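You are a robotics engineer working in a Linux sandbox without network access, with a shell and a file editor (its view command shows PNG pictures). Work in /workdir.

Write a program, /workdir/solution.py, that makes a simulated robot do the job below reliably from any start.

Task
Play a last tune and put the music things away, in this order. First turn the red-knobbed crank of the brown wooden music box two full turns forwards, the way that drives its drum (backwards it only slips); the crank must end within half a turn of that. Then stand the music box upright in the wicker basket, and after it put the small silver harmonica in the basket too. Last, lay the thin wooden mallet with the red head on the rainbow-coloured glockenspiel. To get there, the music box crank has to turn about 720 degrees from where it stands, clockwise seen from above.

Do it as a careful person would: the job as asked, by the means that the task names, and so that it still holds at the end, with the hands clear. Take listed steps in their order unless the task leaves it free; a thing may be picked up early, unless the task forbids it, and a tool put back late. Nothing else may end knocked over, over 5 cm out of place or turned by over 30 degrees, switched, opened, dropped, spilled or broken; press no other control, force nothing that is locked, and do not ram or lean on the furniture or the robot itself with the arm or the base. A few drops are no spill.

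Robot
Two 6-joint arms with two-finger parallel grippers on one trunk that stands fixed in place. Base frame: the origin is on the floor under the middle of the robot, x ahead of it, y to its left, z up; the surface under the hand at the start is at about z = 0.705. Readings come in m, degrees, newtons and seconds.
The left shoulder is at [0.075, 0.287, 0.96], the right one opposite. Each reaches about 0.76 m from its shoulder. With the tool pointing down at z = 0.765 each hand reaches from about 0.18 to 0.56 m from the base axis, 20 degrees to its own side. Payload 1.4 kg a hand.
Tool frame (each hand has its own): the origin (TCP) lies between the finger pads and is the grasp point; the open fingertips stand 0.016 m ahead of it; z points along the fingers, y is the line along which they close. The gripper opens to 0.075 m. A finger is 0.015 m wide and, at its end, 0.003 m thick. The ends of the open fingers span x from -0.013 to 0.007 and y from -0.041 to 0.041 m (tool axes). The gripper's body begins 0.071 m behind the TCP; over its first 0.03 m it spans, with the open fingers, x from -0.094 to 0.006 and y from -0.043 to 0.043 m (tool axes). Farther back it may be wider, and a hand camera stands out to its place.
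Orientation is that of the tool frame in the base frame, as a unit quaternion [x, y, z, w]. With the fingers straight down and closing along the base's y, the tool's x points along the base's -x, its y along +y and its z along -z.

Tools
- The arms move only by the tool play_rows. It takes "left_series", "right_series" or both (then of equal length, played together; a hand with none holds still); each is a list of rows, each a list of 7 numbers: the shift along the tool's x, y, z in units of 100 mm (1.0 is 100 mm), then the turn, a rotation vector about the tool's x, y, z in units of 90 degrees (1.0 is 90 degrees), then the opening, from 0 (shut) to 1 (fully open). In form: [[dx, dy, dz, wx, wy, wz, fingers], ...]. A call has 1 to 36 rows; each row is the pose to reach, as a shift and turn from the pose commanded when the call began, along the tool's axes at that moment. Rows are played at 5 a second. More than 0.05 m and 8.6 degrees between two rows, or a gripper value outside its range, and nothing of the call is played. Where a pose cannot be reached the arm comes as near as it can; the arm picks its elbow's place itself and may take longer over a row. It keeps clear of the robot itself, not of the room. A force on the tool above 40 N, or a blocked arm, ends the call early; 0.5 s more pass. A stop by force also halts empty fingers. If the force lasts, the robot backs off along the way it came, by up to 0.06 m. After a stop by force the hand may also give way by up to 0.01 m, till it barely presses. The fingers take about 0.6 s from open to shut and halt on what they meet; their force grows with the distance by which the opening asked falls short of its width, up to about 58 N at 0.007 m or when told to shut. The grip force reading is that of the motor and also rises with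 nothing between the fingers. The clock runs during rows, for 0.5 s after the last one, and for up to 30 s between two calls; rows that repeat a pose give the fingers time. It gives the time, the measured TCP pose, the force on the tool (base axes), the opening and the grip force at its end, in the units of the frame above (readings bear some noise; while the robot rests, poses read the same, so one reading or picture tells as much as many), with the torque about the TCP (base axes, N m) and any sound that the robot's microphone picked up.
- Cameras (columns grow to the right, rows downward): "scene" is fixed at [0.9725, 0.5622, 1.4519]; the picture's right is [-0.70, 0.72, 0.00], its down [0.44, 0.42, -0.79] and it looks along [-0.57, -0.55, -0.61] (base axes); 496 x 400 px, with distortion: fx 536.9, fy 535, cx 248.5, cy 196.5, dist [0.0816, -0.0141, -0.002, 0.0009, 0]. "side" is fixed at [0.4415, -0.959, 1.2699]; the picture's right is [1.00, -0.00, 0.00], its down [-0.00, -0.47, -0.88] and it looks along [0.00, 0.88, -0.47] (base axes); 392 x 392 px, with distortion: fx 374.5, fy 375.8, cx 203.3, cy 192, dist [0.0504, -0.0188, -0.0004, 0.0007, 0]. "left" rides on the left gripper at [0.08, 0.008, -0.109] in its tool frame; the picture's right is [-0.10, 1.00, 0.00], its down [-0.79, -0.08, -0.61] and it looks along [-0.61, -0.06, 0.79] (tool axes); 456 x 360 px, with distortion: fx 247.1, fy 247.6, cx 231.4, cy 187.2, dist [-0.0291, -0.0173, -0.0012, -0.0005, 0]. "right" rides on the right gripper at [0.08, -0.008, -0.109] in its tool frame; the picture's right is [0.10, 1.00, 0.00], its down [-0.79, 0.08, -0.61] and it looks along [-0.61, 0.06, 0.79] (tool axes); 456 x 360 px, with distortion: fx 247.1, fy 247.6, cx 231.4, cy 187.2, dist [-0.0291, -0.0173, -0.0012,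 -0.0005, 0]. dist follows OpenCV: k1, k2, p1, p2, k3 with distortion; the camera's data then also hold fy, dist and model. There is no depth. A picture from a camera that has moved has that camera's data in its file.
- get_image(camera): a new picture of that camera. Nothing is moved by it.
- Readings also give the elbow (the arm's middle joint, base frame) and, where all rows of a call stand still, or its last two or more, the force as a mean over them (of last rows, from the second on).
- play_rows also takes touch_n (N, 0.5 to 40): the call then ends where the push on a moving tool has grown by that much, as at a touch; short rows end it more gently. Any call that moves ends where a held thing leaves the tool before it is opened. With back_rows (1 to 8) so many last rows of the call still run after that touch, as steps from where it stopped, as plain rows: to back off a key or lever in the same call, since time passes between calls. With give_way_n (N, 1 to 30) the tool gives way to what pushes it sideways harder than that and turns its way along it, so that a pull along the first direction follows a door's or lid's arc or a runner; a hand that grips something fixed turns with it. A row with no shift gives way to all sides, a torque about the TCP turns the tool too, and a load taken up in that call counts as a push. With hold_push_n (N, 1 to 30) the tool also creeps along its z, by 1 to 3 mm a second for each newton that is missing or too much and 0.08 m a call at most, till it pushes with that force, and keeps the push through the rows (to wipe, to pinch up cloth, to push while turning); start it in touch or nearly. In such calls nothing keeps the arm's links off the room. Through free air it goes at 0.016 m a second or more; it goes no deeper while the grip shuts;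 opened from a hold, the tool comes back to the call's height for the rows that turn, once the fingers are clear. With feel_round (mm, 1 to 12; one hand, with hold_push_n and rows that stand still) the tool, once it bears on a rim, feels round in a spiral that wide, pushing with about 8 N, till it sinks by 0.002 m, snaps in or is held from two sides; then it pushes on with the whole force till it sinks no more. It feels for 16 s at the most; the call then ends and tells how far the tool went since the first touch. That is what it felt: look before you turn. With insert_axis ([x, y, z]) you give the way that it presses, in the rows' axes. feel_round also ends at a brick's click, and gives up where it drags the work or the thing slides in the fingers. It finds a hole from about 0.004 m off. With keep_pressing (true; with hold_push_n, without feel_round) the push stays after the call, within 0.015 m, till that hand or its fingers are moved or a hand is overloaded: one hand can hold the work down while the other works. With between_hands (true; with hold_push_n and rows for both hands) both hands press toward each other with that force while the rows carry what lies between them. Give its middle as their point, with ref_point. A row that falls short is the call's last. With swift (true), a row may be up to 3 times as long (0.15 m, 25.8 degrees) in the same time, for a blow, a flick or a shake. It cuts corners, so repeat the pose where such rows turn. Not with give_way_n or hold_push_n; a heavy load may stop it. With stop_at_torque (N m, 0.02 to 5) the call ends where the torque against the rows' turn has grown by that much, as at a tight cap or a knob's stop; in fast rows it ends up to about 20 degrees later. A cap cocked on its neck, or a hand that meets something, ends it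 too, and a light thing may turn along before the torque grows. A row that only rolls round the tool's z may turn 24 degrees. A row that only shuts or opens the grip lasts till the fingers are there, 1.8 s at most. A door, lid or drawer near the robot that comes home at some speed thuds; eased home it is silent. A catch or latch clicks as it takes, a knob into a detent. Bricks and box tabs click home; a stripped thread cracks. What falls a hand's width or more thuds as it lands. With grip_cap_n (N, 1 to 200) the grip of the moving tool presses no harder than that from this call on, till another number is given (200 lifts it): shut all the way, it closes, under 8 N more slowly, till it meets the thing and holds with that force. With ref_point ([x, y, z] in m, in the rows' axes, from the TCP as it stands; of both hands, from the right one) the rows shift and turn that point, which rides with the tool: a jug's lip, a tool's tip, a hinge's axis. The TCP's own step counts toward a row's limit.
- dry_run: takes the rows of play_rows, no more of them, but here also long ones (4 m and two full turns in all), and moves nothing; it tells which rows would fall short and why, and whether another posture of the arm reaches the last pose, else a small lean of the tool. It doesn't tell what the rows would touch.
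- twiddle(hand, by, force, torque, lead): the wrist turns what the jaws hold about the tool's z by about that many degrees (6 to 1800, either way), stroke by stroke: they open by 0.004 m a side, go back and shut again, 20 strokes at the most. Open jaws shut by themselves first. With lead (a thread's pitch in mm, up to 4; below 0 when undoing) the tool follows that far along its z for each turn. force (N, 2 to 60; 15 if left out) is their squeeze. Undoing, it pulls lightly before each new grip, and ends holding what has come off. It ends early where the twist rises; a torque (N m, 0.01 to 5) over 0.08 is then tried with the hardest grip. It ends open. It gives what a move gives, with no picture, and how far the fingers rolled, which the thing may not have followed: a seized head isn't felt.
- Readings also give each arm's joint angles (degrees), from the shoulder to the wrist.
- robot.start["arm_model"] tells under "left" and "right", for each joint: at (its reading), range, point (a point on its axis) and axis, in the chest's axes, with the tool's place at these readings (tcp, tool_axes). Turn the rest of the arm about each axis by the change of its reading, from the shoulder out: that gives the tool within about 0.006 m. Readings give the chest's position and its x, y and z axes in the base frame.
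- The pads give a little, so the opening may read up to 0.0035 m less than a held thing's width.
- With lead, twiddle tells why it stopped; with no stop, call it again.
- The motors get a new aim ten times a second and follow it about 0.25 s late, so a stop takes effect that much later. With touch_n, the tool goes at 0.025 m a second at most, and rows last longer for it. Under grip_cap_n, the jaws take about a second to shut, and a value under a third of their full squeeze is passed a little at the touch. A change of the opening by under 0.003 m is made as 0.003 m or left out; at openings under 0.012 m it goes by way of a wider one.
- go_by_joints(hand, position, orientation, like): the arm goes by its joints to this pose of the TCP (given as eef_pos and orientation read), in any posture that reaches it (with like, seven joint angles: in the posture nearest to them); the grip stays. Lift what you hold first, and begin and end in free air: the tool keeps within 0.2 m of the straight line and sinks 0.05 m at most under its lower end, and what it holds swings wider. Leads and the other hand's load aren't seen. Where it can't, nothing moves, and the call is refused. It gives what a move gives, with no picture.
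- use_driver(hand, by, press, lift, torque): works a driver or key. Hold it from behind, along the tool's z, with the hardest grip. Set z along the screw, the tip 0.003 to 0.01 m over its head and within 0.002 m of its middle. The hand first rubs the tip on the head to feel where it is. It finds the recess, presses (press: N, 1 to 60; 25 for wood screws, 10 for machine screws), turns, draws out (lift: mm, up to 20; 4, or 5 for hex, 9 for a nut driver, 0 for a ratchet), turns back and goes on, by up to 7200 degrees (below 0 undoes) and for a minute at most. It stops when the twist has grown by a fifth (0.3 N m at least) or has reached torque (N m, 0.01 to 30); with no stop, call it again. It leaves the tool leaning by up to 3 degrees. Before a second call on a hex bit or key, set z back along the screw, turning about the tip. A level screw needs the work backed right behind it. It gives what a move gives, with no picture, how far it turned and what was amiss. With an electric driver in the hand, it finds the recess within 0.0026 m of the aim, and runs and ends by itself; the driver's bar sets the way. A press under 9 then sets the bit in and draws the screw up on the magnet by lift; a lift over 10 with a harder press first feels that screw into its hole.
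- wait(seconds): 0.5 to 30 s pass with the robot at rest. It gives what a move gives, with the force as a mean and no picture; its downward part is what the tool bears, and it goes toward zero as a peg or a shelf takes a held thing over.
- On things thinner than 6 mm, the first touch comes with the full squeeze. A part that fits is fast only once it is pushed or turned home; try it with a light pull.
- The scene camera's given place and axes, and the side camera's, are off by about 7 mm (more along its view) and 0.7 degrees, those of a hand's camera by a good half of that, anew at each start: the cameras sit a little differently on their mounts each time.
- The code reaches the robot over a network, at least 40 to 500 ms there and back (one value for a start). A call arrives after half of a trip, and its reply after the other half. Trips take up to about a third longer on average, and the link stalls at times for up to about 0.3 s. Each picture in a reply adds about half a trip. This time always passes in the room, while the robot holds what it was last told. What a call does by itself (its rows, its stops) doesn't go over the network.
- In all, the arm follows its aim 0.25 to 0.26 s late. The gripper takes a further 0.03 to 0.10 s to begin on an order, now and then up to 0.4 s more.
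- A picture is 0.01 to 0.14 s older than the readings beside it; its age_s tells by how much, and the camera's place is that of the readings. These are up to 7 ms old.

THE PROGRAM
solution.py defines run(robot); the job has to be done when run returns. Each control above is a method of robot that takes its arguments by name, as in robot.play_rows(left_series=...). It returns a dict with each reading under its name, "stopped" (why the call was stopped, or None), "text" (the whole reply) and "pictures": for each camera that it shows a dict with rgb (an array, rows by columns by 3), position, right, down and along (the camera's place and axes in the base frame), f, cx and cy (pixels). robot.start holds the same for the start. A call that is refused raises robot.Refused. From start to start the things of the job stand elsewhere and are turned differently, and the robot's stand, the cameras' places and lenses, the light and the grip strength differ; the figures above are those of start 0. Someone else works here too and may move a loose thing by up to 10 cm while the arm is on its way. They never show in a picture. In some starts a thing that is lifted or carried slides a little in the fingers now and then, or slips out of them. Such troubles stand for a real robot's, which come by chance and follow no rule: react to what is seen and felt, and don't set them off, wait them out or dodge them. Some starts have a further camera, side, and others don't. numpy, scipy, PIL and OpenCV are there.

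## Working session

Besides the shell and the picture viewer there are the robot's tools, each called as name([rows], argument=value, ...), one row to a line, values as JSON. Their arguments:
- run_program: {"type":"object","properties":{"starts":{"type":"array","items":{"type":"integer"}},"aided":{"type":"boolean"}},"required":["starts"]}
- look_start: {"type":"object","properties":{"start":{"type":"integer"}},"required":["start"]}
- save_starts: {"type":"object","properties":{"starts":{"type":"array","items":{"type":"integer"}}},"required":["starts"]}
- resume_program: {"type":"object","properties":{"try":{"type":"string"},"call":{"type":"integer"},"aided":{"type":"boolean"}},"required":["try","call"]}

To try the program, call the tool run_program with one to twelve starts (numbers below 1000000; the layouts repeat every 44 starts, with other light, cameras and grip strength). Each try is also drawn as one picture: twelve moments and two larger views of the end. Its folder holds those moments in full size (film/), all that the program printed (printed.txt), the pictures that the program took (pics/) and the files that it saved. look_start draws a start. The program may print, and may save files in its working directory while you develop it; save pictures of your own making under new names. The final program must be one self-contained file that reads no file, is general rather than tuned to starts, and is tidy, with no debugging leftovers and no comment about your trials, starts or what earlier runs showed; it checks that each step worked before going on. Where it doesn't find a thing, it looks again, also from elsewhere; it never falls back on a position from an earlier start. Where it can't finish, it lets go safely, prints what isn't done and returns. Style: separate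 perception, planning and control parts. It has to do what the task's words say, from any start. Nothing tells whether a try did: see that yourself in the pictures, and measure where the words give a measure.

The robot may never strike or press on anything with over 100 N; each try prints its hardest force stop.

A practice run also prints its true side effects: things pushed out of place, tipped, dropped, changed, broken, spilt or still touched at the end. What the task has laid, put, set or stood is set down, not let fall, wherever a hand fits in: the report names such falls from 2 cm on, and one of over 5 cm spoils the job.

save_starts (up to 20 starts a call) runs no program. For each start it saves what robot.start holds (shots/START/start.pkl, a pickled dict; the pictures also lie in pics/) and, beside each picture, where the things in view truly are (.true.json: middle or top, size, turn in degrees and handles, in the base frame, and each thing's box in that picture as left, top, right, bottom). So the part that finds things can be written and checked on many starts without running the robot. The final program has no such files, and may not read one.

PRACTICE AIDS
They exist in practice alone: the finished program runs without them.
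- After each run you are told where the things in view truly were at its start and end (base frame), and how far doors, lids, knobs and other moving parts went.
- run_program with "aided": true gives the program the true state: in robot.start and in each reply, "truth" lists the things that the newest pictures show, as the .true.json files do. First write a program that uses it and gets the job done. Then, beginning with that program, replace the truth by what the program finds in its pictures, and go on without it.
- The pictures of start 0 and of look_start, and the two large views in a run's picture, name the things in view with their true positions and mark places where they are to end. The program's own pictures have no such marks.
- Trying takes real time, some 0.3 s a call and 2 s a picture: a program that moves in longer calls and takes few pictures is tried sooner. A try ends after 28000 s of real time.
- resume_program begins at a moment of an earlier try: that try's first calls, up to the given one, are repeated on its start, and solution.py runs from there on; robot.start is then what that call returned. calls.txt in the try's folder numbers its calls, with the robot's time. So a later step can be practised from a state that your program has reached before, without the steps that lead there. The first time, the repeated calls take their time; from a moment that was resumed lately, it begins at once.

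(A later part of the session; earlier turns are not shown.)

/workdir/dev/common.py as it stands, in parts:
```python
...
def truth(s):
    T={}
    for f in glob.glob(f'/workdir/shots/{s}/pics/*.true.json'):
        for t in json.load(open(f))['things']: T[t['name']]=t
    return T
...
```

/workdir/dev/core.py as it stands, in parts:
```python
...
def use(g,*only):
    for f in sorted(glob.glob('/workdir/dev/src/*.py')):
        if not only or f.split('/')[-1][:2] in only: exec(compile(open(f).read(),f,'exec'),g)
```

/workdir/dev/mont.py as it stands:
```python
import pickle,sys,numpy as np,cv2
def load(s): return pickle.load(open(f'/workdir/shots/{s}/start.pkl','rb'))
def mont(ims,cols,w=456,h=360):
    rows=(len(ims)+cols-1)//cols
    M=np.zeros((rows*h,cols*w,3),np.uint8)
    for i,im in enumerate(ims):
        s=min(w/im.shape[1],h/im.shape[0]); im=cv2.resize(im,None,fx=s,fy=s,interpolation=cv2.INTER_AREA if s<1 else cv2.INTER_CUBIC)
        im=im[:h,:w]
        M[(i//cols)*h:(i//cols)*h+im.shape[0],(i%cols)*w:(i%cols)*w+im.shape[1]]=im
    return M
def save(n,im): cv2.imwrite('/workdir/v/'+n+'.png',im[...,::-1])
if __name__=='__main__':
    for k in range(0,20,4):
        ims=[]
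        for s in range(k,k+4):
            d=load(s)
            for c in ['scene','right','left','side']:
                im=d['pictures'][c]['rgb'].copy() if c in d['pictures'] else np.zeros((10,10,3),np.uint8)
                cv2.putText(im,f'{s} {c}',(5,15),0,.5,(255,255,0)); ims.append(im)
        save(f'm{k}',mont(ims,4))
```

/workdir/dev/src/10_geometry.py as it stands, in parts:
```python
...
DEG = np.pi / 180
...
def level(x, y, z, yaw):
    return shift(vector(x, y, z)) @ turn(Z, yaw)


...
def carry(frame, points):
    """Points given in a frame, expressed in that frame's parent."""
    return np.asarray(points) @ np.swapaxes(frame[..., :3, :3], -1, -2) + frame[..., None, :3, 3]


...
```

```bash
cd /workdir; cat dev/src/20* dev/src/40*
```

```text
class Arm:
    """Kinematics of one arm: a turning shoulder, three joints in one plane, a swing and a roll."""

    def __init__(self, model, chest):
        self.used = [i for i, (low, high) in enumerate(model["range"]) if high > low]
        self.at = np.radians(model["at"])[self.used]
        self.low, self.high = np.radians(model["range"])[self.used].T
        self.points = p = np.array(model["point"])[self.used] + chest
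        self.axes = a = unit(np.array(model["axis"])[self.used])
        self.tool = from_axes(model["tool_axes"], np.array(model["tcp"]) + chest)
        wrist = p[5] + a[5] * np.dot(p[4] - p[5], a[5])
        self.wrist = carry(inverse(self.tool), [wrist])[0]
        self.offset = np.linalg.norm((p[1] - p[0])[:2])
        self.upper, self.fore, self.neck = np.linalg.norm([p[2] - p[1], p[3] - p[2], wrist - p[3]], axis=1)
        side = np.sign(a[0, 2])
        self.signs = np.array([side, 1, 1, 1, side, side])
        self.zero = self.at - self.signs * self._angles(self.tool)[0]

    def links(self, joints):
        """How each link has moved away from the model's posture."""
        moved = [np.eye(4)]
        for i, (point, axis) in enumerate(zip(self.points, self.axes)):
            moved.append(moved[-1] @ shift(point) @ turn(axis, joints[..., i] - self.at[i]) @ shift(-point))
        return moved[1:]

    def pose(self, joints):
        return self.links(joints)[-1] @ self.tool

    def solve(self, tool):
        """Joint angles for a tool frame, and the length of arm left over."""
        angles, spare = self._angles(tool)
        middle = (self.low + self.high) / 2
        return middle + wrap(self.zero + self.signs * angles - middle), spare

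    def _angles(self, tool):
        x, z = tool[..., :3, 0], tool[..., :3, 2]
        wrist = tool[..., :3, :3] @ self.wrist + tool[..., :3, 3]
        away = wrist - self.points[0]
        bearing = np.arctan2(away[..., 1], away[..., 0])
        outward = vector(np.cos(bearing), np.sin(bearing), 0)
        across = np.cross(Z, outward)
        pitch = np.pi - np.arctan2((z * outward).sum(-1), -z[..., 2])
        swing = np.arcsin(np.clip((z * across).sum(-1), -1, 1))
        hinge = unit(np.cross(z, across))
        roll = np.arctan2(-(np.cross(hinge, x) * z).sum(-1), -(hinge * x).sum(-1))
        out = np.hypot(away[..., 0], away[..., 1]) - self.offset - self.neck * np.sin(pitch)
        up = wrist[..., 2] - self.points[1, 2] - self.neck * np.cos(pitch)
        span = np.hypot(out, up)
        cosine = (span ** 2 - self.upper ** 2 - self.fore ** 2) / (2 * self.upper * self.fore)
        bend = np.arccos(np.clip(cosine, -1, 1))
        lift = np.arctan2(out, up) - np.arctan2(self.fore * np.sin(bend), self.upper + self.fore * np.cos(bend))
        return np.stack([bearing, lift, bend, pitch - lift - bend, -swing, roll], -1), self.upper + self.fore - span
def typical(colour):
    """The features of a colour: red and blue against green, brightness and roughness."""
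    hue, saturation, brightness, roughness = COLOURS[colour][0]
    return np.array([saturation * np.cos(hue * DEG), saturation * np.sin(hue * DEG), brightness, roughness])


class View:
    """An undistorted picture, with each pixel's colour ratios, brightness and roughness."""

    def __init__(self, picture):
        self.focus = np.array([picture["f"], picture.get("fy", picture["f"])])
        self.centre = np.array([picture["cx"], picture["cy"]])
        self.given = from_axes([picture["right"], picture["down"], picture["along"]], picture["position"])
        lens = np.vstack([np.c_[np.diag(self.focus), self.centre], Z])
        height, width = picture["rgb"].shape[:2]
        columns, rows = cv2.initUndistortRectifyMap(lens, np.array(picture.get("dist", np.zeros(5))), None, lens,
                                                    (width, height), cv2.CV_32FC1)
        self.rgb = cv2.remap(picture["rgb"].astype(np.float32), columns, rows, cv2.INTER_CUBIC,
                             borderMode=cv2.BORDER_REPLICATE).clip(0, 255)
        self.free = ((columns > 1) & (rows > 1) & (columns < width - 2) & (rows < height - 2)).astype(np.float32)
        smooth = cv2.GaussianBlur(self.rgb, (0, 0), 0.7)
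        red, green, blue = cv2.split(np.log(smooth + 5))
        grey = np.log(smooth.mean(2) + 10)
        rough = cv2.magnitude(cv2.Sobel(grey, cv2.CV_32F, 1, 0), cv2.Sobel(grey, cv2.CV_32F, 0, 1)) / 8
        for operation, size in ((cv2.MORPH_CLOSE, 7), (cv2.MORPH_OPEN, 11)):
            rough = cv2.morphologyEx(rough, operation, cv2.getStructuringElement(cv2.MORPH_ELLIPSE, (size, size)))
        self.features = cv2.merge([red - green, blue - green, 0.3 * green, 0.3 * np.log(rough + 0.02)])
        self.table = self._table_features()
        self.maps = {}

    def _table_features(self):
        """The typical features of the smooth part of the work area, or None if little of it is in view."""
        pixels = np.stack(grid(np.arange(2, self.free.shape[1], 5), np.arange(2, self.free.shape[0], 5)), -1)
        rays = np.c_[(pixels - self.centre) / self.focus, np.ones(len(pixels))] @ self.given[:3, :3].T
        eye = self.given[:3, 3]
        x, y, _ = (eye + rays * (TABLE - eye[2]) / np.minimum(rays[:, 2:], -1e-3)).T
        found = sample(self.features, pixels)[(x > 0.28) & (x < 0.8) & (np.abs(y) < 0.55)]
        found = found[found[:, 1] < -0.2]
        return np.median(found[found[:, 3] <= np.median(found[:, 3])], 0) if len(found) > 200 else None

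    def likeness(self, colour):
        """How well each pixel matches a colour, from 0 to 1."""
        if colour not in self.maps:
            self.maps[colour] = self._stands_out(colour) if colour == "stick" else self._within(colour)
        return self.maps[colour]

    def _within(self, colour):
        red, blue, brightness, roughness = cv2.split((self.features - self.table + typical("table")).astype(np.float32))
        middle, half = COLOURS[colour]
        hue = np.degrees(wrap(np.arctan2(blue, red) - middle[0] * DEG))
        misses = (hue, np.hypot(red, blue) - middle[1], brightness - middle[2], roughness - middle[3])
        return np.min([np.clip(0.5 + (width - np.abs(miss)) / edge, 0, 1) if width < 180 else np.ones_like(miss)
                       for miss, width, edge in zip(misses, half, (5, 0.1, 0.1, 0.1))], 0)

    def _stands_out(self, colour):
        """For a colour close to the table's: how far each pixel leans its way from those around it."""
        lean = cv2.convertScaleAbs(np.clip((self.features - self.table) @ unit(typical(colour) - typical("table"))
                                           * 400 + 128, 0, 255))
        return np.clip((lean.astype(np.float32) - cv2.medianBlur(lean, 31)) / 24, 0, 1)

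    def project(self, frame, points):
        """Pixels of points in a frame that is given in the camera's axes; far outside if behind the camera."""
        seen = carry(frame, points)
        return seen[..., :2] / np.maximum(seen[..., 2:], 0.005) * self.focus + self.centre

    def hull(self, frame, corners):
        """The corners on the outline of a convex solid, in order, and their pixels."""
        pixels = self.project(frame, corners)
        order = cv2.convexHull(pixels.astype(np.float32), returnPoints=False)[:, 0]
        return corners[order], pixels[order]

    def hide(self, frame, solids, margin):
        cover = np.zeros_like(self.free)
        for corners in solids:
            cv2.fillConvexPoly(cover, np.round(self.hull(frame, corners)[1]).astype(np.int32), 1)
        self.free = self.free * (1 - cv2.dilate(cover, np.ones((2 * margin + 1,) * 2)))


def sample(image, pixels, border=cv2.BORDER_REPLICATE):
    flat = np.atleast_3d(pixels.T).T.astype(np.float32)
    values = cv2.remap(image, flat[..., 0], flat[..., 1], cv2.INTER_LINEAR, borderMode=border)
    return values.reshape(pixels.shape[:-1] + image.shape[2:])


def outline(view, parts, frame, ground):
    """Points on the visible edges of a model, their outward normals in the picture and the change of
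    features to expect across them. Later parts cover earlier ones."""
    hulls = [view.hull(frame, corners) for _, corners in parts]
    sides = [np.roll(pixels, -1, 0) - pixels for _, pixels in hulls]
    normals = [unit(side[:, ::-1] * [1, -1]) for side in sides]
    points, across, owner = [], [], []
    for i, (corners, _) in enumerate(hulls):
        lengths = np.linalg.norm(sides[i], axis=1).clip(1e-6, 900)
        ends = np.cumsum(lengths)
        along = np.arange(1.5, ends[-1], 3)
        side = np.searchsorted(ends, along)
        back = ((ends[side] - along) / lengths[side])[:, None]
        points.append(corners[side] * back + np.roll(corners, -1, 0)[side] * (1 - back))
        across.append(normals[i][side])
        owner.append(np.full(len(side), i + 1))
    points, across, owner = np.vstack(points), np.vstack(across), np.concatenate(owner)
    if not len(points):
        return points, across, np.zeros((0, 4)), 0.0
    pixels = view.project(frame, points)

    def part_at(places):
        found = np.zeros(len(places), int)
        for i, ((_, corners), normal) in enumerate(zip(hulls, normals)):
            found[(places @ normal.T <= (corners * normal).sum(1)).all(1)] = i + 1
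        return found

    colours = np.array([typical(colour) for colour in [ground] + [colour for colour, _ in parts]])
    outside = part_at(pixels + 2 * across)
    change = colours[outside] - colours[owner]
    edge = (part_at(pixels - across) <= owner) & (outside < owner) & change.any(1)
    shown = edge & (sample(view.free, pixels, cv2.BORDER_CONSTANT) > 0.99)
    return points[shown], across[shown], unit(change[shown]), shown.sum() / max(edge.sum(), 1)


def seek_edges(view, pixels, across, change, reach):
    """How far along its normal each expected edge lies, and how strong it is."""
    steps = np.arange(-reach - 3, reach + 3.1, 0.5)
    lines = pixels[:, None] + steps[:, None] * across[:, None]
    aside = across[:, None, ::-1] * [1, -1]
    features, rgb = (sum(sample(image, lines + k * aside) for k in (-1, 0, 1)) / 3
                     for image in (view.features, view.rgb))
    rise = 2 * ndimage.gaussian_filter1d((features * change[:, None]).sum(-1), 2, axis=1, order=1)
    rise *= sample(view.free, lines, cv2.BORDER_CONSTANT)
    rows = np.arange(len(pixels))
    best = (rise * np.exp(-0.5 * (steps / (reach + 1)) ** 2))[:, 6:-6].argmax(1) + 6
    step = rgb[rows, best + 5] - rgb[rows, best - 5]
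    sharp = ndimage.gaussian_filter1d((rgb * step[:, None]).sum(-1), 1.5, axis=1, order=1)
    near = best[:, None] + np.arange(-4, 5)
    weights = sharp[rows[:, None], near]
    weights = np.clip(weights - 0.5 * weights.max(1, keepdims=True), 1e-9, None)
    return (weights * steps[near]).sum(1) / weights.sum(1), rise[rows, best]


@dataclass
class Fit:
    """A model laid over a picture."""
    frame: np.ndarray
    information: np.ndarray
    pull: np.ndarray
    quality: float
    share: float
    count: int


def fit_outline(view, shape, frame, doubt, reach, ground="table"):
    """Move a model, from a frame with the given covariance, until its edges lie on the picture's."""
    start, prior = frame, np.linalg.inv(doubt)
    for reach in [r for r in (24, 16, 11, 7, 5, 3) if r <= reach] + [3, 3]:
        points, across, change, share = outline(view, shape.parts, frame, ground)
        if len(points) < 12:
            return None
        pixels = view.project(frame, points)
        offset, strength = seek_edges(view, pixels, across, change, reach)
        wanted = (pixels * across).sum(1) + offset
        for _ in range(4):
            seen = carry(frame, points)
            miss = wanted - (view.project(frame, points) * across).sum(1)
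            slope = across * view.focus / seen[:, 2:]
            slope = np.c_[slope, -(slope * seen[:, :2]).sum(1) / seen[:, 2]] @ frame[:3, :3]
            slope = np.c_[slope, np.cross(points, slope)]
            spread = max(reach / 4, shape.blur)
            weight = np.clip(strength / shape.contrast / 1.6, 0, 1) ** 2 / (1 + (miss / spread) ** 2) ** 2
            weight *= min(1, 60 / len(points)) / spread ** 2
            information, pull = slope.T @ (slope * weight[:, None]), slope.T @ (weight * miss)
            step = np.linalg.solve(information + prior, pull - prior @ to_twist(inverse(start) @ frame))
            frame = frame @ from_twist(step)
    matched = (np.abs(miss) < 1.2 * shape.blur) & (strength > shape.contrast)
    facing = np.round(np.arctan2(across[:, 1], across[:, 0]) / (np.pi / 4)).astype(int) % 8
    quality = np.average(matched, weights=np.bincount(facing)[facing] ** -0.5)
    return Fit(frame, information, pull - information @ step, quality, share, len(points))


def probes(shape):
    """Sample points of a shape seen from above: (colour, points on top) for each visible part,
    and points on a ring around it at the height of its nearest part."""
    step, half = 0.001, 250
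    tops = np.array([corners[:, 2].max() for _, corners in shape.parts])
    labels = np.zeros((2 * half, 2 * half), np.uint8)
    for i in np.argsort(tops, kind="stable"):
        pixels = np.round(shape.parts[i][1][:, 1::-1] / step + half).astype(np.int32)
        cv2.fillConvexPoly(labels, cv2.convexHull(pixels), int(i) + 1)

    def spread(mask, count):
        cells = np.argwhere(mask)
        chosen, distance = [], np.linalg.norm(cells - cells.mean(0), axis=1)
        for _ in range(count):
            chosen.append(cells[distance.argmax()])
            distance = np.minimum(distance, np.linalg.norm(cells - chosen[-1], axis=1))
        return np.array(chosen)

    inside = []
    for i, (colour, _) in enumerate(shape.parts):
        depth = ndimage.distance_transform_edt(labels == i + 1) * step
        if depth.max() > 0.002:
            cells = spread(depth >= min(shape.cell, 0.6 * depth.max()), int(np.clip(np.sqrt((depth > 0).sum()) / 3, 6, 30)))
            inside.append((colour, np.c_[(cells - half) * step, np.full(len(cells), tops[i] - 0.003)]))
    gap, nearest = ndimage.distance_transform_edt(labels == 0, return_indices=True)
    cells = spread(np.abs(gap * step - 1.6 * shape.cell) < step, 32)
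    return inside, np.c_[(cells - half) * step, tops[labels[tuple(nearest[:, cells[:, 0], cells[:, 1]])] - 1] - 0.003]


class Pattern:
    """Scores how well a picture's colours agree with a shape: its own on top, and others around it."""
    AREA = ((0.14, 1.0), (-0.72, 0.72))

    def __init__(self, shape):
        self.cell = shape.cell
        self.inside, self.ring = probes(shape)
        self.colours = sorted({colour for colour, _ in self.inside})

    @staticmethod
    def _agreement(view, frame, colours, points):
        pixels = view.project(frame, points)
        likeness = np.max([sample(view.likeness(colour), pixels) for colour in colours], 0)
        return (likeness - 0.15) * sample(view.free, pixels, cv2.BORDER_CONSTANT)

    def _covered(self, view, frame, points):
        """A place counts as covered by the thing only if it looks so both at its top and at its foot."""
        return np.minimum(*(self._agreement(view, frame, self.colours, points * [1, 1, k]) for k in (1, 0.1)))

    def score(self, view, frame):
        on_top = np.mean([self._agreement(view, frame, [colour], points).mean() for colour, points in self.inside])
        return on_top - self._covered(view, frame, self.ring).mean()

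    def search(self, view, camera, floor, count):
        """The best scoring level frames on a floor at the given height."""
        radius = np.linalg.norm(self.ring[:, :2], axis=1).max()
        pad = int(radius / self.cell) + 2
        xs, ys = (np.arange(low - pad * self.cell, high + pad * self.cell, self.cell) for low, high in self.AREA)
        frame = inverse(camera) @ shift(floor * Z)

        def plane(height):
            return vector(xs[:, None], ys, height)

        layers = [(self._agreement(view, frame, [colour], plane(points[0, 2])) / len(points) / len(self.inside), points)
                  for colour, points in self.inside]
        layers += [(self._covered(view, frame, plane(height)) / -len(self.ring), self.ring[self.ring[:, 2] == height])
                   for height in np.unique(self.ring[:, 2])]
        yaws = np.linspace(0, 2 * np.pi, int(4 * radius / self.cell), endpoint=False)
        rows, columns = len(xs) - 2 * pad, len(ys) - 2 * pad
        scores = np.zeros((len(yaws), rows, columns), np.float32)
        for total, spin in zip(scores, turn(Z, yaws)):
            for layer, points in layers:
                for i, j in np.round(carry(spin, points)[:, :2] / self.cell).astype(int) + pad:
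                    total += layer[i:i + rows, j:j + columns]
        found, near = [], int(0.4 * radius / self.cell)
        while len(found) < count and scores.max() > 0.15:
            k, i, j = np.unravel_index(scores.argmax(), scores.shape)
            found.append(level(xs[i + pad], ys[j + pad], floor, yaws[k]))
            alike = np.abs(wrap(yaws - yaws[k])) < 30 * DEG
            scores[alike, max(i - near, 0):i + near + 1, max(j - near, 0):j + near + 1] = 0
        return found
```

```bash
cd /workdir/dev; cat core.py common.py t7.py e5.py
```

```text
import glob
def src(*only):
    return '\n\n'.join(open(f).read() for f in sorted(glob.glob('/workdir/dev/src/*.py')) if not only or f.split('/')[-1][:2] in only)
def use(g,*only):
    for f in sorted(glob.glob('/workdir/dev/src/*.py')):
        if not only or f.split('/')[-1][:2] in only: exec(compile(open(f).read(),f,'exec'),g)
import json,glob,pickle,numpy as np,cv2,sys
sys.path.insert(0,'/workdir/dev'); sys.path.insert(0,'/workdir')
from mont import load,mont,save
def truth(s):
    T={}
    for f in glob.glob(f'/workdir/shots/{s}/pics/*.true.json'):
        for t in json.load(open(f))['things']: T[t['name']]=t
    return T
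def tcam(s,c): return {t['name']:t for t in json.load(open(f'/workdir/shots/{s}/pics/000_{c}.true.json'))['things']}
def runlog(run):
    f=sorted(glob.glob(f'/workdir/runs/{run}*/log.pkl'),key=len)[0]
    return pickle.load(open(f,'rb'))
def bright(im,g=None):
    g=g or 200/np.percentile(im,98)
    return np.clip(im*g,0,255).astype(np.uint8)
from common import *
import core,time; core.use(globals(),'00','10','15','20','40')
np.set_printoptions(precision=2,suppress=True,linewidth=200)
def toolof(st,h): return from_axes(Rotation.from_quat(st[h+'_orientation']).as_matrix().T,st[h+'_eef_pos'])
def adj(F):
    R,p=F[:3,:3],F[:3,3];A=np.zeros((6,6));A[:3,:3]=A[3:,3:]=R;A[:3,3:]=np.cross(p,R.T).T;return A
def camdoubt(F,sd):
    A=adj(inverse(F));return A@np.diag(sd)**2@A.T
exec('def pictures'+open('t2.py').read().split('def pictures')[1].split('def mask')[0])
def tframe(t): return level(*t['centre'][:2],.705,t['yaw']*DEG)
SH={'music box':box_shape(0.),'wicker basket':basket_shape(),'harmonica':harmonica_shape(),'glockenspiel mallet':mallet_shape(),'toy glockenspiel':glockenspiel_shape()}
PT={n:Pattern(s) for n,s in SH.items()}
def mask(v,c,st):
    if c in('left','right'):
        F=inverse(v.given)@toolof(st,c);w=st[c+'_gripper_width'];free=v.free.copy();v.free[272:]=0
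        f=fit_outline(v,finger_shape(w),F,camdoubt(F,[.0025,.0025,.004,.005,.005,.005]),16);v.free=free
        v.hide(f.frame if f.quality>.5 else F,[p for _,p in finger_shape(w).parts]+[block((-.094,.006),(-.05,.05),(-.058,-.101))],3)
if __name__=='__main__':
    part=int(sys.argv[1]);out=[];REF={};t0=time.time()
    for k,(key,c,p,st,T) in enumerate(pictures(runs=('009',),starts=range(44))):
        v=View(p);v.table=REF.setdefault((key[-2],c),v.table)
        if k%2!=part: continue
        if v.table is None: print('no table',key);continue
        mask(v,c,st)
        for n,sh in SH.items():
            O=tframe(T[n]);share=outline(v,sh.parts,inverse(v.given)@O,'table')[3];hand=c in('left','right')
            for rank,C in enumerate(PT[n].search(v,v.given,.705,3)):
                F=inverse(v.given)@C;D=camdoubt(F,[.01,.01,.008,.04,.04,.04] if hand else [.005,.005,.008,.01,.01,.01])+np.diag([.01,.01,.001,.005,.005,.1])**2
                f=fit_outline(v,sh,F,D,11)
                if f is None: continue
                E=inverse(O)@C;dy=yaw_of(E)
                if n in('harmonica','wicker basket'): dy=wrap(2*dy)/2
                out.append(dict(key=key,n=n,c=c,rank=rank,share0=share,err=np.hypot(*E[:2,3]),dyaw=abs(dy)/DEG,s0=PT[n].score(v,F),s=PT[n].score(v,f.frame),q=f.quality,share=f.share,count=f.count,F=f.frame))
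            out.append(dict(key=key,n=n,c=c,rank=-1,share0=share))
    pickle.dump(out,open(f'det{part}.pkl','wb'));print(time.time()-t0,k)
import pickle
FRICTION=np.radians([.25,.7,.35,.28,.4,.33])
LOG=[]
class Hand:
    def __init__(s,robot,side,st):
        s.r,s.side,s.st=robot,side,st; s.arm=Arm(robot.start['arm_model'][side],robot.start['chest position']); s.lead=np.zeros(6); s.opening=1.
    def read(s):
        r=s.st['r']; return from_axes(Rotation.from_quat(r[s.side+'_orientation']).as_matrix().T,r[s.side+'_eef_pos'])
    def joints(s): return s.arm.solve(s.read())[0]
    def follow(s,path,stride=.04,opening=None):
        if opening is not None: s.opening=opening
        path=np.vstack([s.joints(),path]); t=np.r_[0,np.cumsum(np.abs(np.diff(path,axis=0)).max(1)+1e-6)]
        u=np.linspace(0,t[-1],int(t[-1]/.005)+2); q=np.stack([np.interp(u,t,c) for c in path.T],1)
        leads=[s.lead]
        for d in np.diff(q,axis=0): leads.append(np.clip(leads[-1]+3*d,-FRICTION,FRICTION))
        s.lead=leads[-1]; q=q+leads; T=s.arm.pose(q); D=inverse(T[:-1])@T[1:]
        c=np.r_[0,np.cumsum(np.maximum(np.linalg.norm(D[:,:3,3],axis=1)/stride,Rotation.from_matrix(D[:,:3,:3]).magnitude()/(8*DEG))+1e-6)]
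        u=np.r_[np.linspace(0,c[-1],int(c[-1])+2),c[-1]]; T=s.arm.pose(np.stack([np.interp(u,c,k) for k in q.T],1))
        for i in range(0,len(T)-1,36):
            rows=[[*(to_twist(d)*np.repeat([10,2/np.pi],3)).tolist(),s.opening] for d in inverse(T[i])@T[i+1:i+37]]
            s.st['r']=s.r.play_rows(**{s.side+'_series':rows})
            if s.st['r']['stopped']: print('stop',s.st['r']['stopped']);break
def run(robot):
    st={'r':robot.start}; H={h:Hand(robot,h,st) for h in('left','right')}; tr={t['name']:t for t in robot.start['truth']}
    rng=np.random.default_rng(int(tr['music box']['centre'][0]*1e4))
    def pic(c,tag,goal=None):
        r=robot.get_image(camera=c);LOG.append(dict(tag=tag,cam=c,pic=r['pictures'][c],truth=r['truth'],state={k:v for k,v in st['r'].items() if k!='pictures'},goal=goal))
    park={'left':shift([.15,.52,1.0])@downward(60*DEG),'right':shift([.15,-.52,1.0])@downward(-60*DEG)}
    def go(h,T):
        A=H[h].arm;q0=H[h].joints();q1=A.solve(T)[0]
        def hi(q):
            q=q.copy()
            while A.pose(q)[2,3]<.92: q[1]-=.02
            return q
        H[h].follow([hi(q0),hi(q1),q1])
    for h in H: go(h,park[h])
    pic('scene','parked')
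    for h,names in(('right',['glockenspiel mallet','toy glockenspiel','music box']),('left',['harmonica','wicker basket'])):
        A=H[h].arm;K=np.array(tr['wicker basket']['centre']);B=np.array(tr['music box']['centre'])
        for n in names:
            for dist in {'wicker basket':(.45,.4,.35,.3),'toy glockenspiel':(.35,.25,.2),'music box':(.35,.25)}.get(n,(.3,.2,.17)):
                N=3000;R=downward(rng.uniform(-2,2,N),0);R=turn(vector(*rng.normal(size=(2,N)),0),np.full(N,.35))@R
                a=rng.uniform(8,22,N)*DEG;ray=vector(-np.sin(a),rng.normal(size=N)*.1,np.cos(a))
                T=shift(np.array(tr[n]['centre'])-(R[:,:3,:3]@(dist*ray+[.08,0,-.109])[...,None])[...,0])@R
                q,sp=A.solve(T);P=carry(T,[[0,.04,.016],[0,-.04,.016],[-.09,.06,-.055],[-.09,-.06,-.055],[.09,0,-.09]])
                floor=np.where(np.linalg.norm(P[...,:2]-K[:2],axis=-1)<.26,.875,np.where(np.linalg.norm(P[...,:2]-B[:2],axis=-1)<.14,.86,.755))
                ok=(sp>.02)&(q>A.low+.1).all(1)&(q<A.high-.1).all(1)&(P[...,2]>floor).all(1)&(P[...,0]>.19).all(1)&(T[:,2,2]<-.6)
                if ok.any():
                    T=T[np.argmax(ok)];go(h,T);pic(h,n,T)
        go(h,park[h])
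    pickle.dump(LOG,open('log.pkl','wb'))
```

```bash
cd /workdir/dev; cat st1.py; cat t2.py | head -40; cat mont.py; cat e3.py | head -80
```

```text
from common import *
import core,time; core.use(globals(),'00','10','20')
np.set_printoptions(precision=3,suppress=True,linewidth=200)
d=load(0);A={h:Arm(d['arm_model'][h],d['chest position']) for h in('left','right')}
def hand_balls(w):
    B=[]
    for t in np.linspace(0,1,6):
        z=.016-.071*t;th=.0025+.0205*t**1.4;xb,xf=-.009-.085*t,.003+.003*t
        for s in(-1,1):
            B+=[(x,s*(w/2+th),z,0) for x in np.linspace(xb,xf,2+int(4*t))]+[(x,s*w/2,z,0) for x in(xb,xf)]
    B+=[(*p,0) for p in block(np.linspace(-.094,.006,6),(-.043,0,.043),(-.071,-.101))]
    B+=[(-.044,0,z,r) for z,r in((-.125,.04),(-.166,.045),(-.205,.045),(-.24,.05))]+[(.08,0,-.109,.026)]+[(x,0,-.115,.012) for x in(.02,.04,.06)]
    return np.array(B)
def basket_blocks():
    out=[]
    for k,(a,b) in enumerate([(.151,.096),(.096,.151)]*2):
        out.append((turn(Z,k*np.pi/2)@shift([a+.0145,0,.064])@turn(Y,5*DEG),(.008,b+.029,.066)))
    for sx in(-1,1):
        for sy in(-1,1): out.append((level(sx*.159,sy*.104,.065,np.arctan2(sy,sx)),(.008,.02,.065)))
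    return out
def clear(T,B,obs):
    best=np.full(len(T),9.)
    for F,h in obs:
        q=np.abs(carry((inverse(F)@T).astype(np.float32),B[:,:3].astype(np.float32)))-np.float32(h)
        best=np.minimum(best,(np.linalg.norm(np.maximum(q,0),axis=-1)+np.minimum(q.max(-1),0)-B[:,3]).min(1))
    return best
def easy(arm,T):
    q,_=arm.solve(T);lo=arm.low+4*DEG;lo[2]=18*DEG
    return ((q>lo)&(q<arm.high-4*DEG)).all(-1)
def lean(arm,T,a):
    p=T[...,:3,3];return shift(p)@turn(np.cross(unit((p-arm.points[0])*[1,1,0]),Z),a)@shift(-p)@T
BOXP=np.vstack([block(np.linspace(-.07,.07,5),(-.045,.045),(0,.05)),block((-.07,.07),(0,),(0,.05))])
HARP=block((-.051,0,.051),(-.014,.014),(0,.021))
GB=[shift([.024,.011,.074])@downward(0,t*DEG) for t in(10,20,30,40,50)]+[shift([.028,.011,.076])@downward(np.pi,t*DEG) for t in(0,10)]+[shift([-.0075,-.016,.071])@downward(-np.pi/2,t*DEG) for t in(0,20,35)]
GH=[shift([0,0,.005+.016*np.cos(t*DEG)])@downward(0,t*DEG) for t in(0,15,30,45)]
def best(K,P,G,w,zf,need,leans):
    obs=[(K@F,h) for F,h in basket_blocks()]
    x,y,a=grid(np.arange(-.135,.136,.015),np.arange(-.075,.076,.0125),np.arange(0,360,15)*DEG)
    goals=K@level(x,y,zf,a);goals=goals[clear(goals,np.c_[P,0*P[:,0]],obs)>need];goals=goals[(np.abs(carry(inverse(K)@goals,P)[...,:2])<[.16,.105]).all((1,2))]
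    for L in leans:
        res=[]
        for gi,g in enumerate(G):
            T=lean(A['left'],goals@g,np.full(len(goals),L*DEG));O=T@inverse(g);dz=(.705+zf-carry(O,P)[...,2].min(1));T=shift(vector(0,0,dz))@T
            T=T[easy(A['left'],T)]
            if len(T):
                B=np.vstack([hand_balls(w),np.c_[carry(inverse(g),P),0*P[:,0]]]);c=clear(T,B,obs);res.append((c.max(),gi,(c>need).sum()))
        if res and max(res)[0]>need: return L,round(max(res)[0]*1000),max(res)[1],sum(r[2] for r in res)
    return None
for s in range(44):
    t=truth(s)['wicker basket'];K0=level(*t['centre'][:2],.705,t['yaw']*DEG);u=unit((A['left'].points[0]-K0[:3,3])*[1,1,0]);out=[]
    for pull in(0,.04,.08,.12):
        K=shift(u*pull)@K0;b=best(K,BOXP,GB,.045,.008,.015,(0,10,20));h=best(K,HARP,GH,.04,.008,.015,(0,10,20,30));out.append((pull,b,h))
        if b and h and b[0]==0 and h[0]<=20:break
    print(s,'%.2f'%np.hypot(*(A['left'].points[0]-K0[:3,3])[:2]),*out,flush=True)
exec(open('t1.py').read().rsplit('if __'+'name__',1)[0])
def pictures(runs=('009','005'),starts=range(0,60)):
    for s in starts:
        d=load(s)
        for c,p in d['pictures'].items(): yield (s,c),c,p,d,truth(s)
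    for r in runs:
        for f in sorted(glob.glob(f'/workdir/runs/{r}_*/log.pkl')):
            L=pickle.load(open(f,'rb'));s=int(f.split('start')[1].split('/')[0]);T=truth(s)
            for i,d in enumerate(L):
                for t in d.get('truth',[]): T={**T,t['name']:t}
                if 'pic' in d and (r!='005' or i%3==0): yield (r,s,i),d['cam'],d['pic'],d['state'],T
def mask(v,c,st):
    if c in('left','right'):
        F=inverse(v.given)@toolof(st,c);w=st[c+'_gripper_width'];v.free0=v.free.copy();v.free[272:]=0
        f=fit_outline(v,m_fing(w=w),F,camdoubt(F,[.0025,.0025,.004,.005,.005,.005]),16);v.free=v.free0
        v.hide(f.frame if f.quality>.5 else F,[p for _,p in m_fing(w=w)]+[block((-.094,.006),(-.05,.05),(-.058,-.101))],3)
def tframe(t): return level(*t['centre'][:2],.705,t['yaw']*DEG)
KW={'wicker basket':dict(slack=2.),'glockenspiel mallet':dict(contrast=.012)}
if __name__=='__main__':
    out=[]
    for key,c,p,st,T in pictures(starts=range(0,44)):
        v=View(p);mask(v,c,st)
        for n,m in MODELS.items():
            parts=m();O=tframe(T[n]);F=inverse(v.given)@O
            if outline(v,parts,F,'table')[3]<.5: continue
            hand=c in('left','right');D=camdoubt(F,[.01,.01,.008,.04,.04,.04] if hand else [.005,.005,.008,.01,.01,.01]);best=None
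            for dx,dy in [(0,0)]+([(a,b) for a in(-.05,0,.05) for b in(-.05,0,.05) if a or b] if hand else []):
                f=fit_outline(v,parts,turn(vector(dx,dy,0),1.)@F,D,11,**KW.get(n,{}))
                if f and f.share>.45 and(best is None or f.quality>best.quality): best=f
                if best and best.quality>.7: break
            if best: out.append((key,n,F,best.frame,best.quality,D))
    pickle.dump(out,open('fits.pkl','wb'))
    for n in MODELS:
        for cs in(('scene',),('side',),('left','right'),None):
            q=[o[4] for o in out if o[1]==n and ((len(o[0])==3) if cs is None else o[0][1] in cs)];print(n,cs,len(q),np.percentile(q,[5,25,50,75]) if q else '')
import pickle,sys,numpy as np,cv2
def load(s): return pickle.load(open(f'/workdir/shots/{s}/start.pkl','rb'))
def mont(ims,cols,w=456,h=360):
    rows=(len(ims)+cols-1)//cols
    M=np.zeros((rows*h,cols*w,3),np.uint8)
    for i,im in enumerate(ims):
        s=min(w/im.shape[1],h/im.shape[0]); im=cv2.resize(im,None,fx=s,fy=s,interpolation=cv2.INTER_AREA if s<1 else cv2.INTER_CUBIC)
        im=im[:h,:w]
        M[(i//cols)*h:(i//cols)*h+im.shape[0],(i%cols)*w:(i%cols)*w+im.shape[1]]=im
    return M
def save(n,im): cv2.imwrite('/workdir/v/'+n+'.png',im[...,::-1])
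if __name__=='__main__':
    for k in range(0,20,4):
        ims=[]
        for s in range(k,k+4):
            d=load(s)
            for c in ['scene','right','left','side']:
                im=d['pictures'][c]['rgb'].copy() if c in d['pictures'] else np.zeros((10,10,3),np.uint8)
                cv2.putText(im,f'{s} {c}',(5,15),0,.5,(255,255,0)); ims.append(im)
        save(f'm{k}',mont(ims,4))
def run(robot):
    g=Rig2(robot);h='right'
    g.jmove('left',pose(down(60),[0.15,0.52,1.0]))
    t=g.tr['music box'];B=flat(*t['centre'][:2],.705,t['yaw'])
    up=lambda T,d:pose(T[:3,:3],T[:3,3]+[0,0,d])
    for name,G,op in [('drum',pose(down(0,10),[-.008,-.0015,.071]),.85),('gear',pose(down(0,10),[.024,.011,.074]),.7),('comb',pose(down(-90,0),[-.0075,-.016,.071]),.85)]:
        G0=pose(G[:3,:3],G[:3,3]+G[:3,:3]@[0,0,-.03]+[0,0,.05])
        g.line(h,up(g.goal[h],max(0,.87-g.goal[h][2,3])));g.jmove(h,B@G0,op);g.show(h,name);B=g.box(h,B)
        g.line(h,B@up(G,.03),step=.015);g.show(h,'low');B=g.box(h,B)
        g.line(h,B@up(G,-.002),step=.008);g.show(h,'down');g.box(h,B,tag='down')
        g.jaw(h,0.,5);g.show(h,'shut');B1=g.box(h,B,tag='shut');H=np.linalg.inv(g.meas(h))@B1;T=g.goal[h]
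        g.line(h,up(T,.035),step=.008,hold=4);g.show(h,'lift')
        def chk(tag):
            D=np.linalg.inv(H)@np.linalg.inv(g.meas(h))@g.box(h,g.meas(h)@H,tag=tag);say('   shift',D[:3,3]*1000,Rot.from_matrix(D[:3,:3]).as_rotvec(degrees=True))
        chk('lift');g.pic('side')
        g.line(h,up(T,.06),step=.03);g.line(h,up(T,.06)@exp6(np.r_[0,0,0,np.radians(30),0,0]),hold=5);g.show(h,'roll');chk('roll')
        g.line(h,up(T,.06)@exp6(np.r_[0,0,0,np.radians(-30),0,0]),hold=5);g.show(h,'roll-');chk('roll-')
        g.line(h,up(T,.04),hold=5);chk('back');g.line(h,up(T,.002),step=.006);g.show(h,'set');g.jaw(h,op);g.show(h,'open');g.line(h,up(T,.03),step=.01);B=g.box(h,B)
    g.dump()
```

View /workdir/start0/pics/000_scene.png

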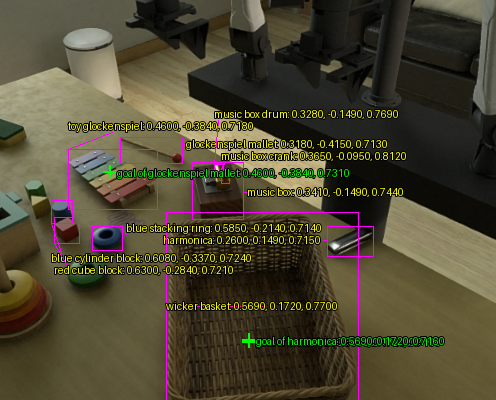

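```bash
cd /workdir/dev; cat > lay.py <<'E'
from common import *
import core; core.use(globals(),'00','10','15')
ims=[]
for s in range(44):
    T=truth(s);im=np.full((200,290,3),255,np.uint8)
    px=lambda p:np.round(np.c_[145-p[:,1]*220,215-p[:,0]*220]).astype(np.int32)
    for n,t in T.items():
        if 'size' not in t or 'centre' not in t: continue
        F=level(*t['centre'][:2],0,t.get('yaw',0)*DEG);a,b=t['size'][0]/2,t['size'][1]/2
        col={'music box':(150,70,0),'wicker basket':(200,160,0),'harmonica':(0,0,255),'glockenspiel mallet':(255,0,0),'toy glockenspiel':(0,160,0)}.get(n,(150,150,150))
        cv2.polylines(im,[px(carry(F,[[a,b,0],[-a,b,0],[-a,-b,0],[a,-b,0]]))],True,col,1)
        if n in('music box','glockenspiel mallet'): cv2.circle(im,tuple(px(carry(F,[[a*.7,0,0]]))[0].tolist()),2,col,-1)
    for y in(.3,-.3): cv2.ellipse(im,tuple(px(np.array([[.06,y]]))[0].tolist()),(110,110),0,180,360,(220,220,255))
    cv2.putText(im,str(s),(3,14),0,.5,(0,0,0));ims.append(im)
save('a',mont(ims,7,290,200))
print([ (n,t.get('size')) for n,t in truth(0).items()])
E
rm -f ../v/a.png; python lay.py
```

```text
[('music box crank', None), ('music box', [0.14, 0.09, 0.078]), ('basket', [0.302, 0.192]), ('harmonica', [0.102, 0.028, 0.021]), ('wicker basket', [0.36, 0.25, 0.13]), ('glockenspiel mallet', [0.2, 0.024, 0.024]), ('toy glockenspiel', [0.22, 0.125, 0.026]), ('music box drum', None), ('blue stacking ring', [0.06, 0.06, 0.018]), ('blue cylinder block', [0.034, 0.034, 0.038]), ('red cube block', [0.032, 0.032, 0.032])]
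```

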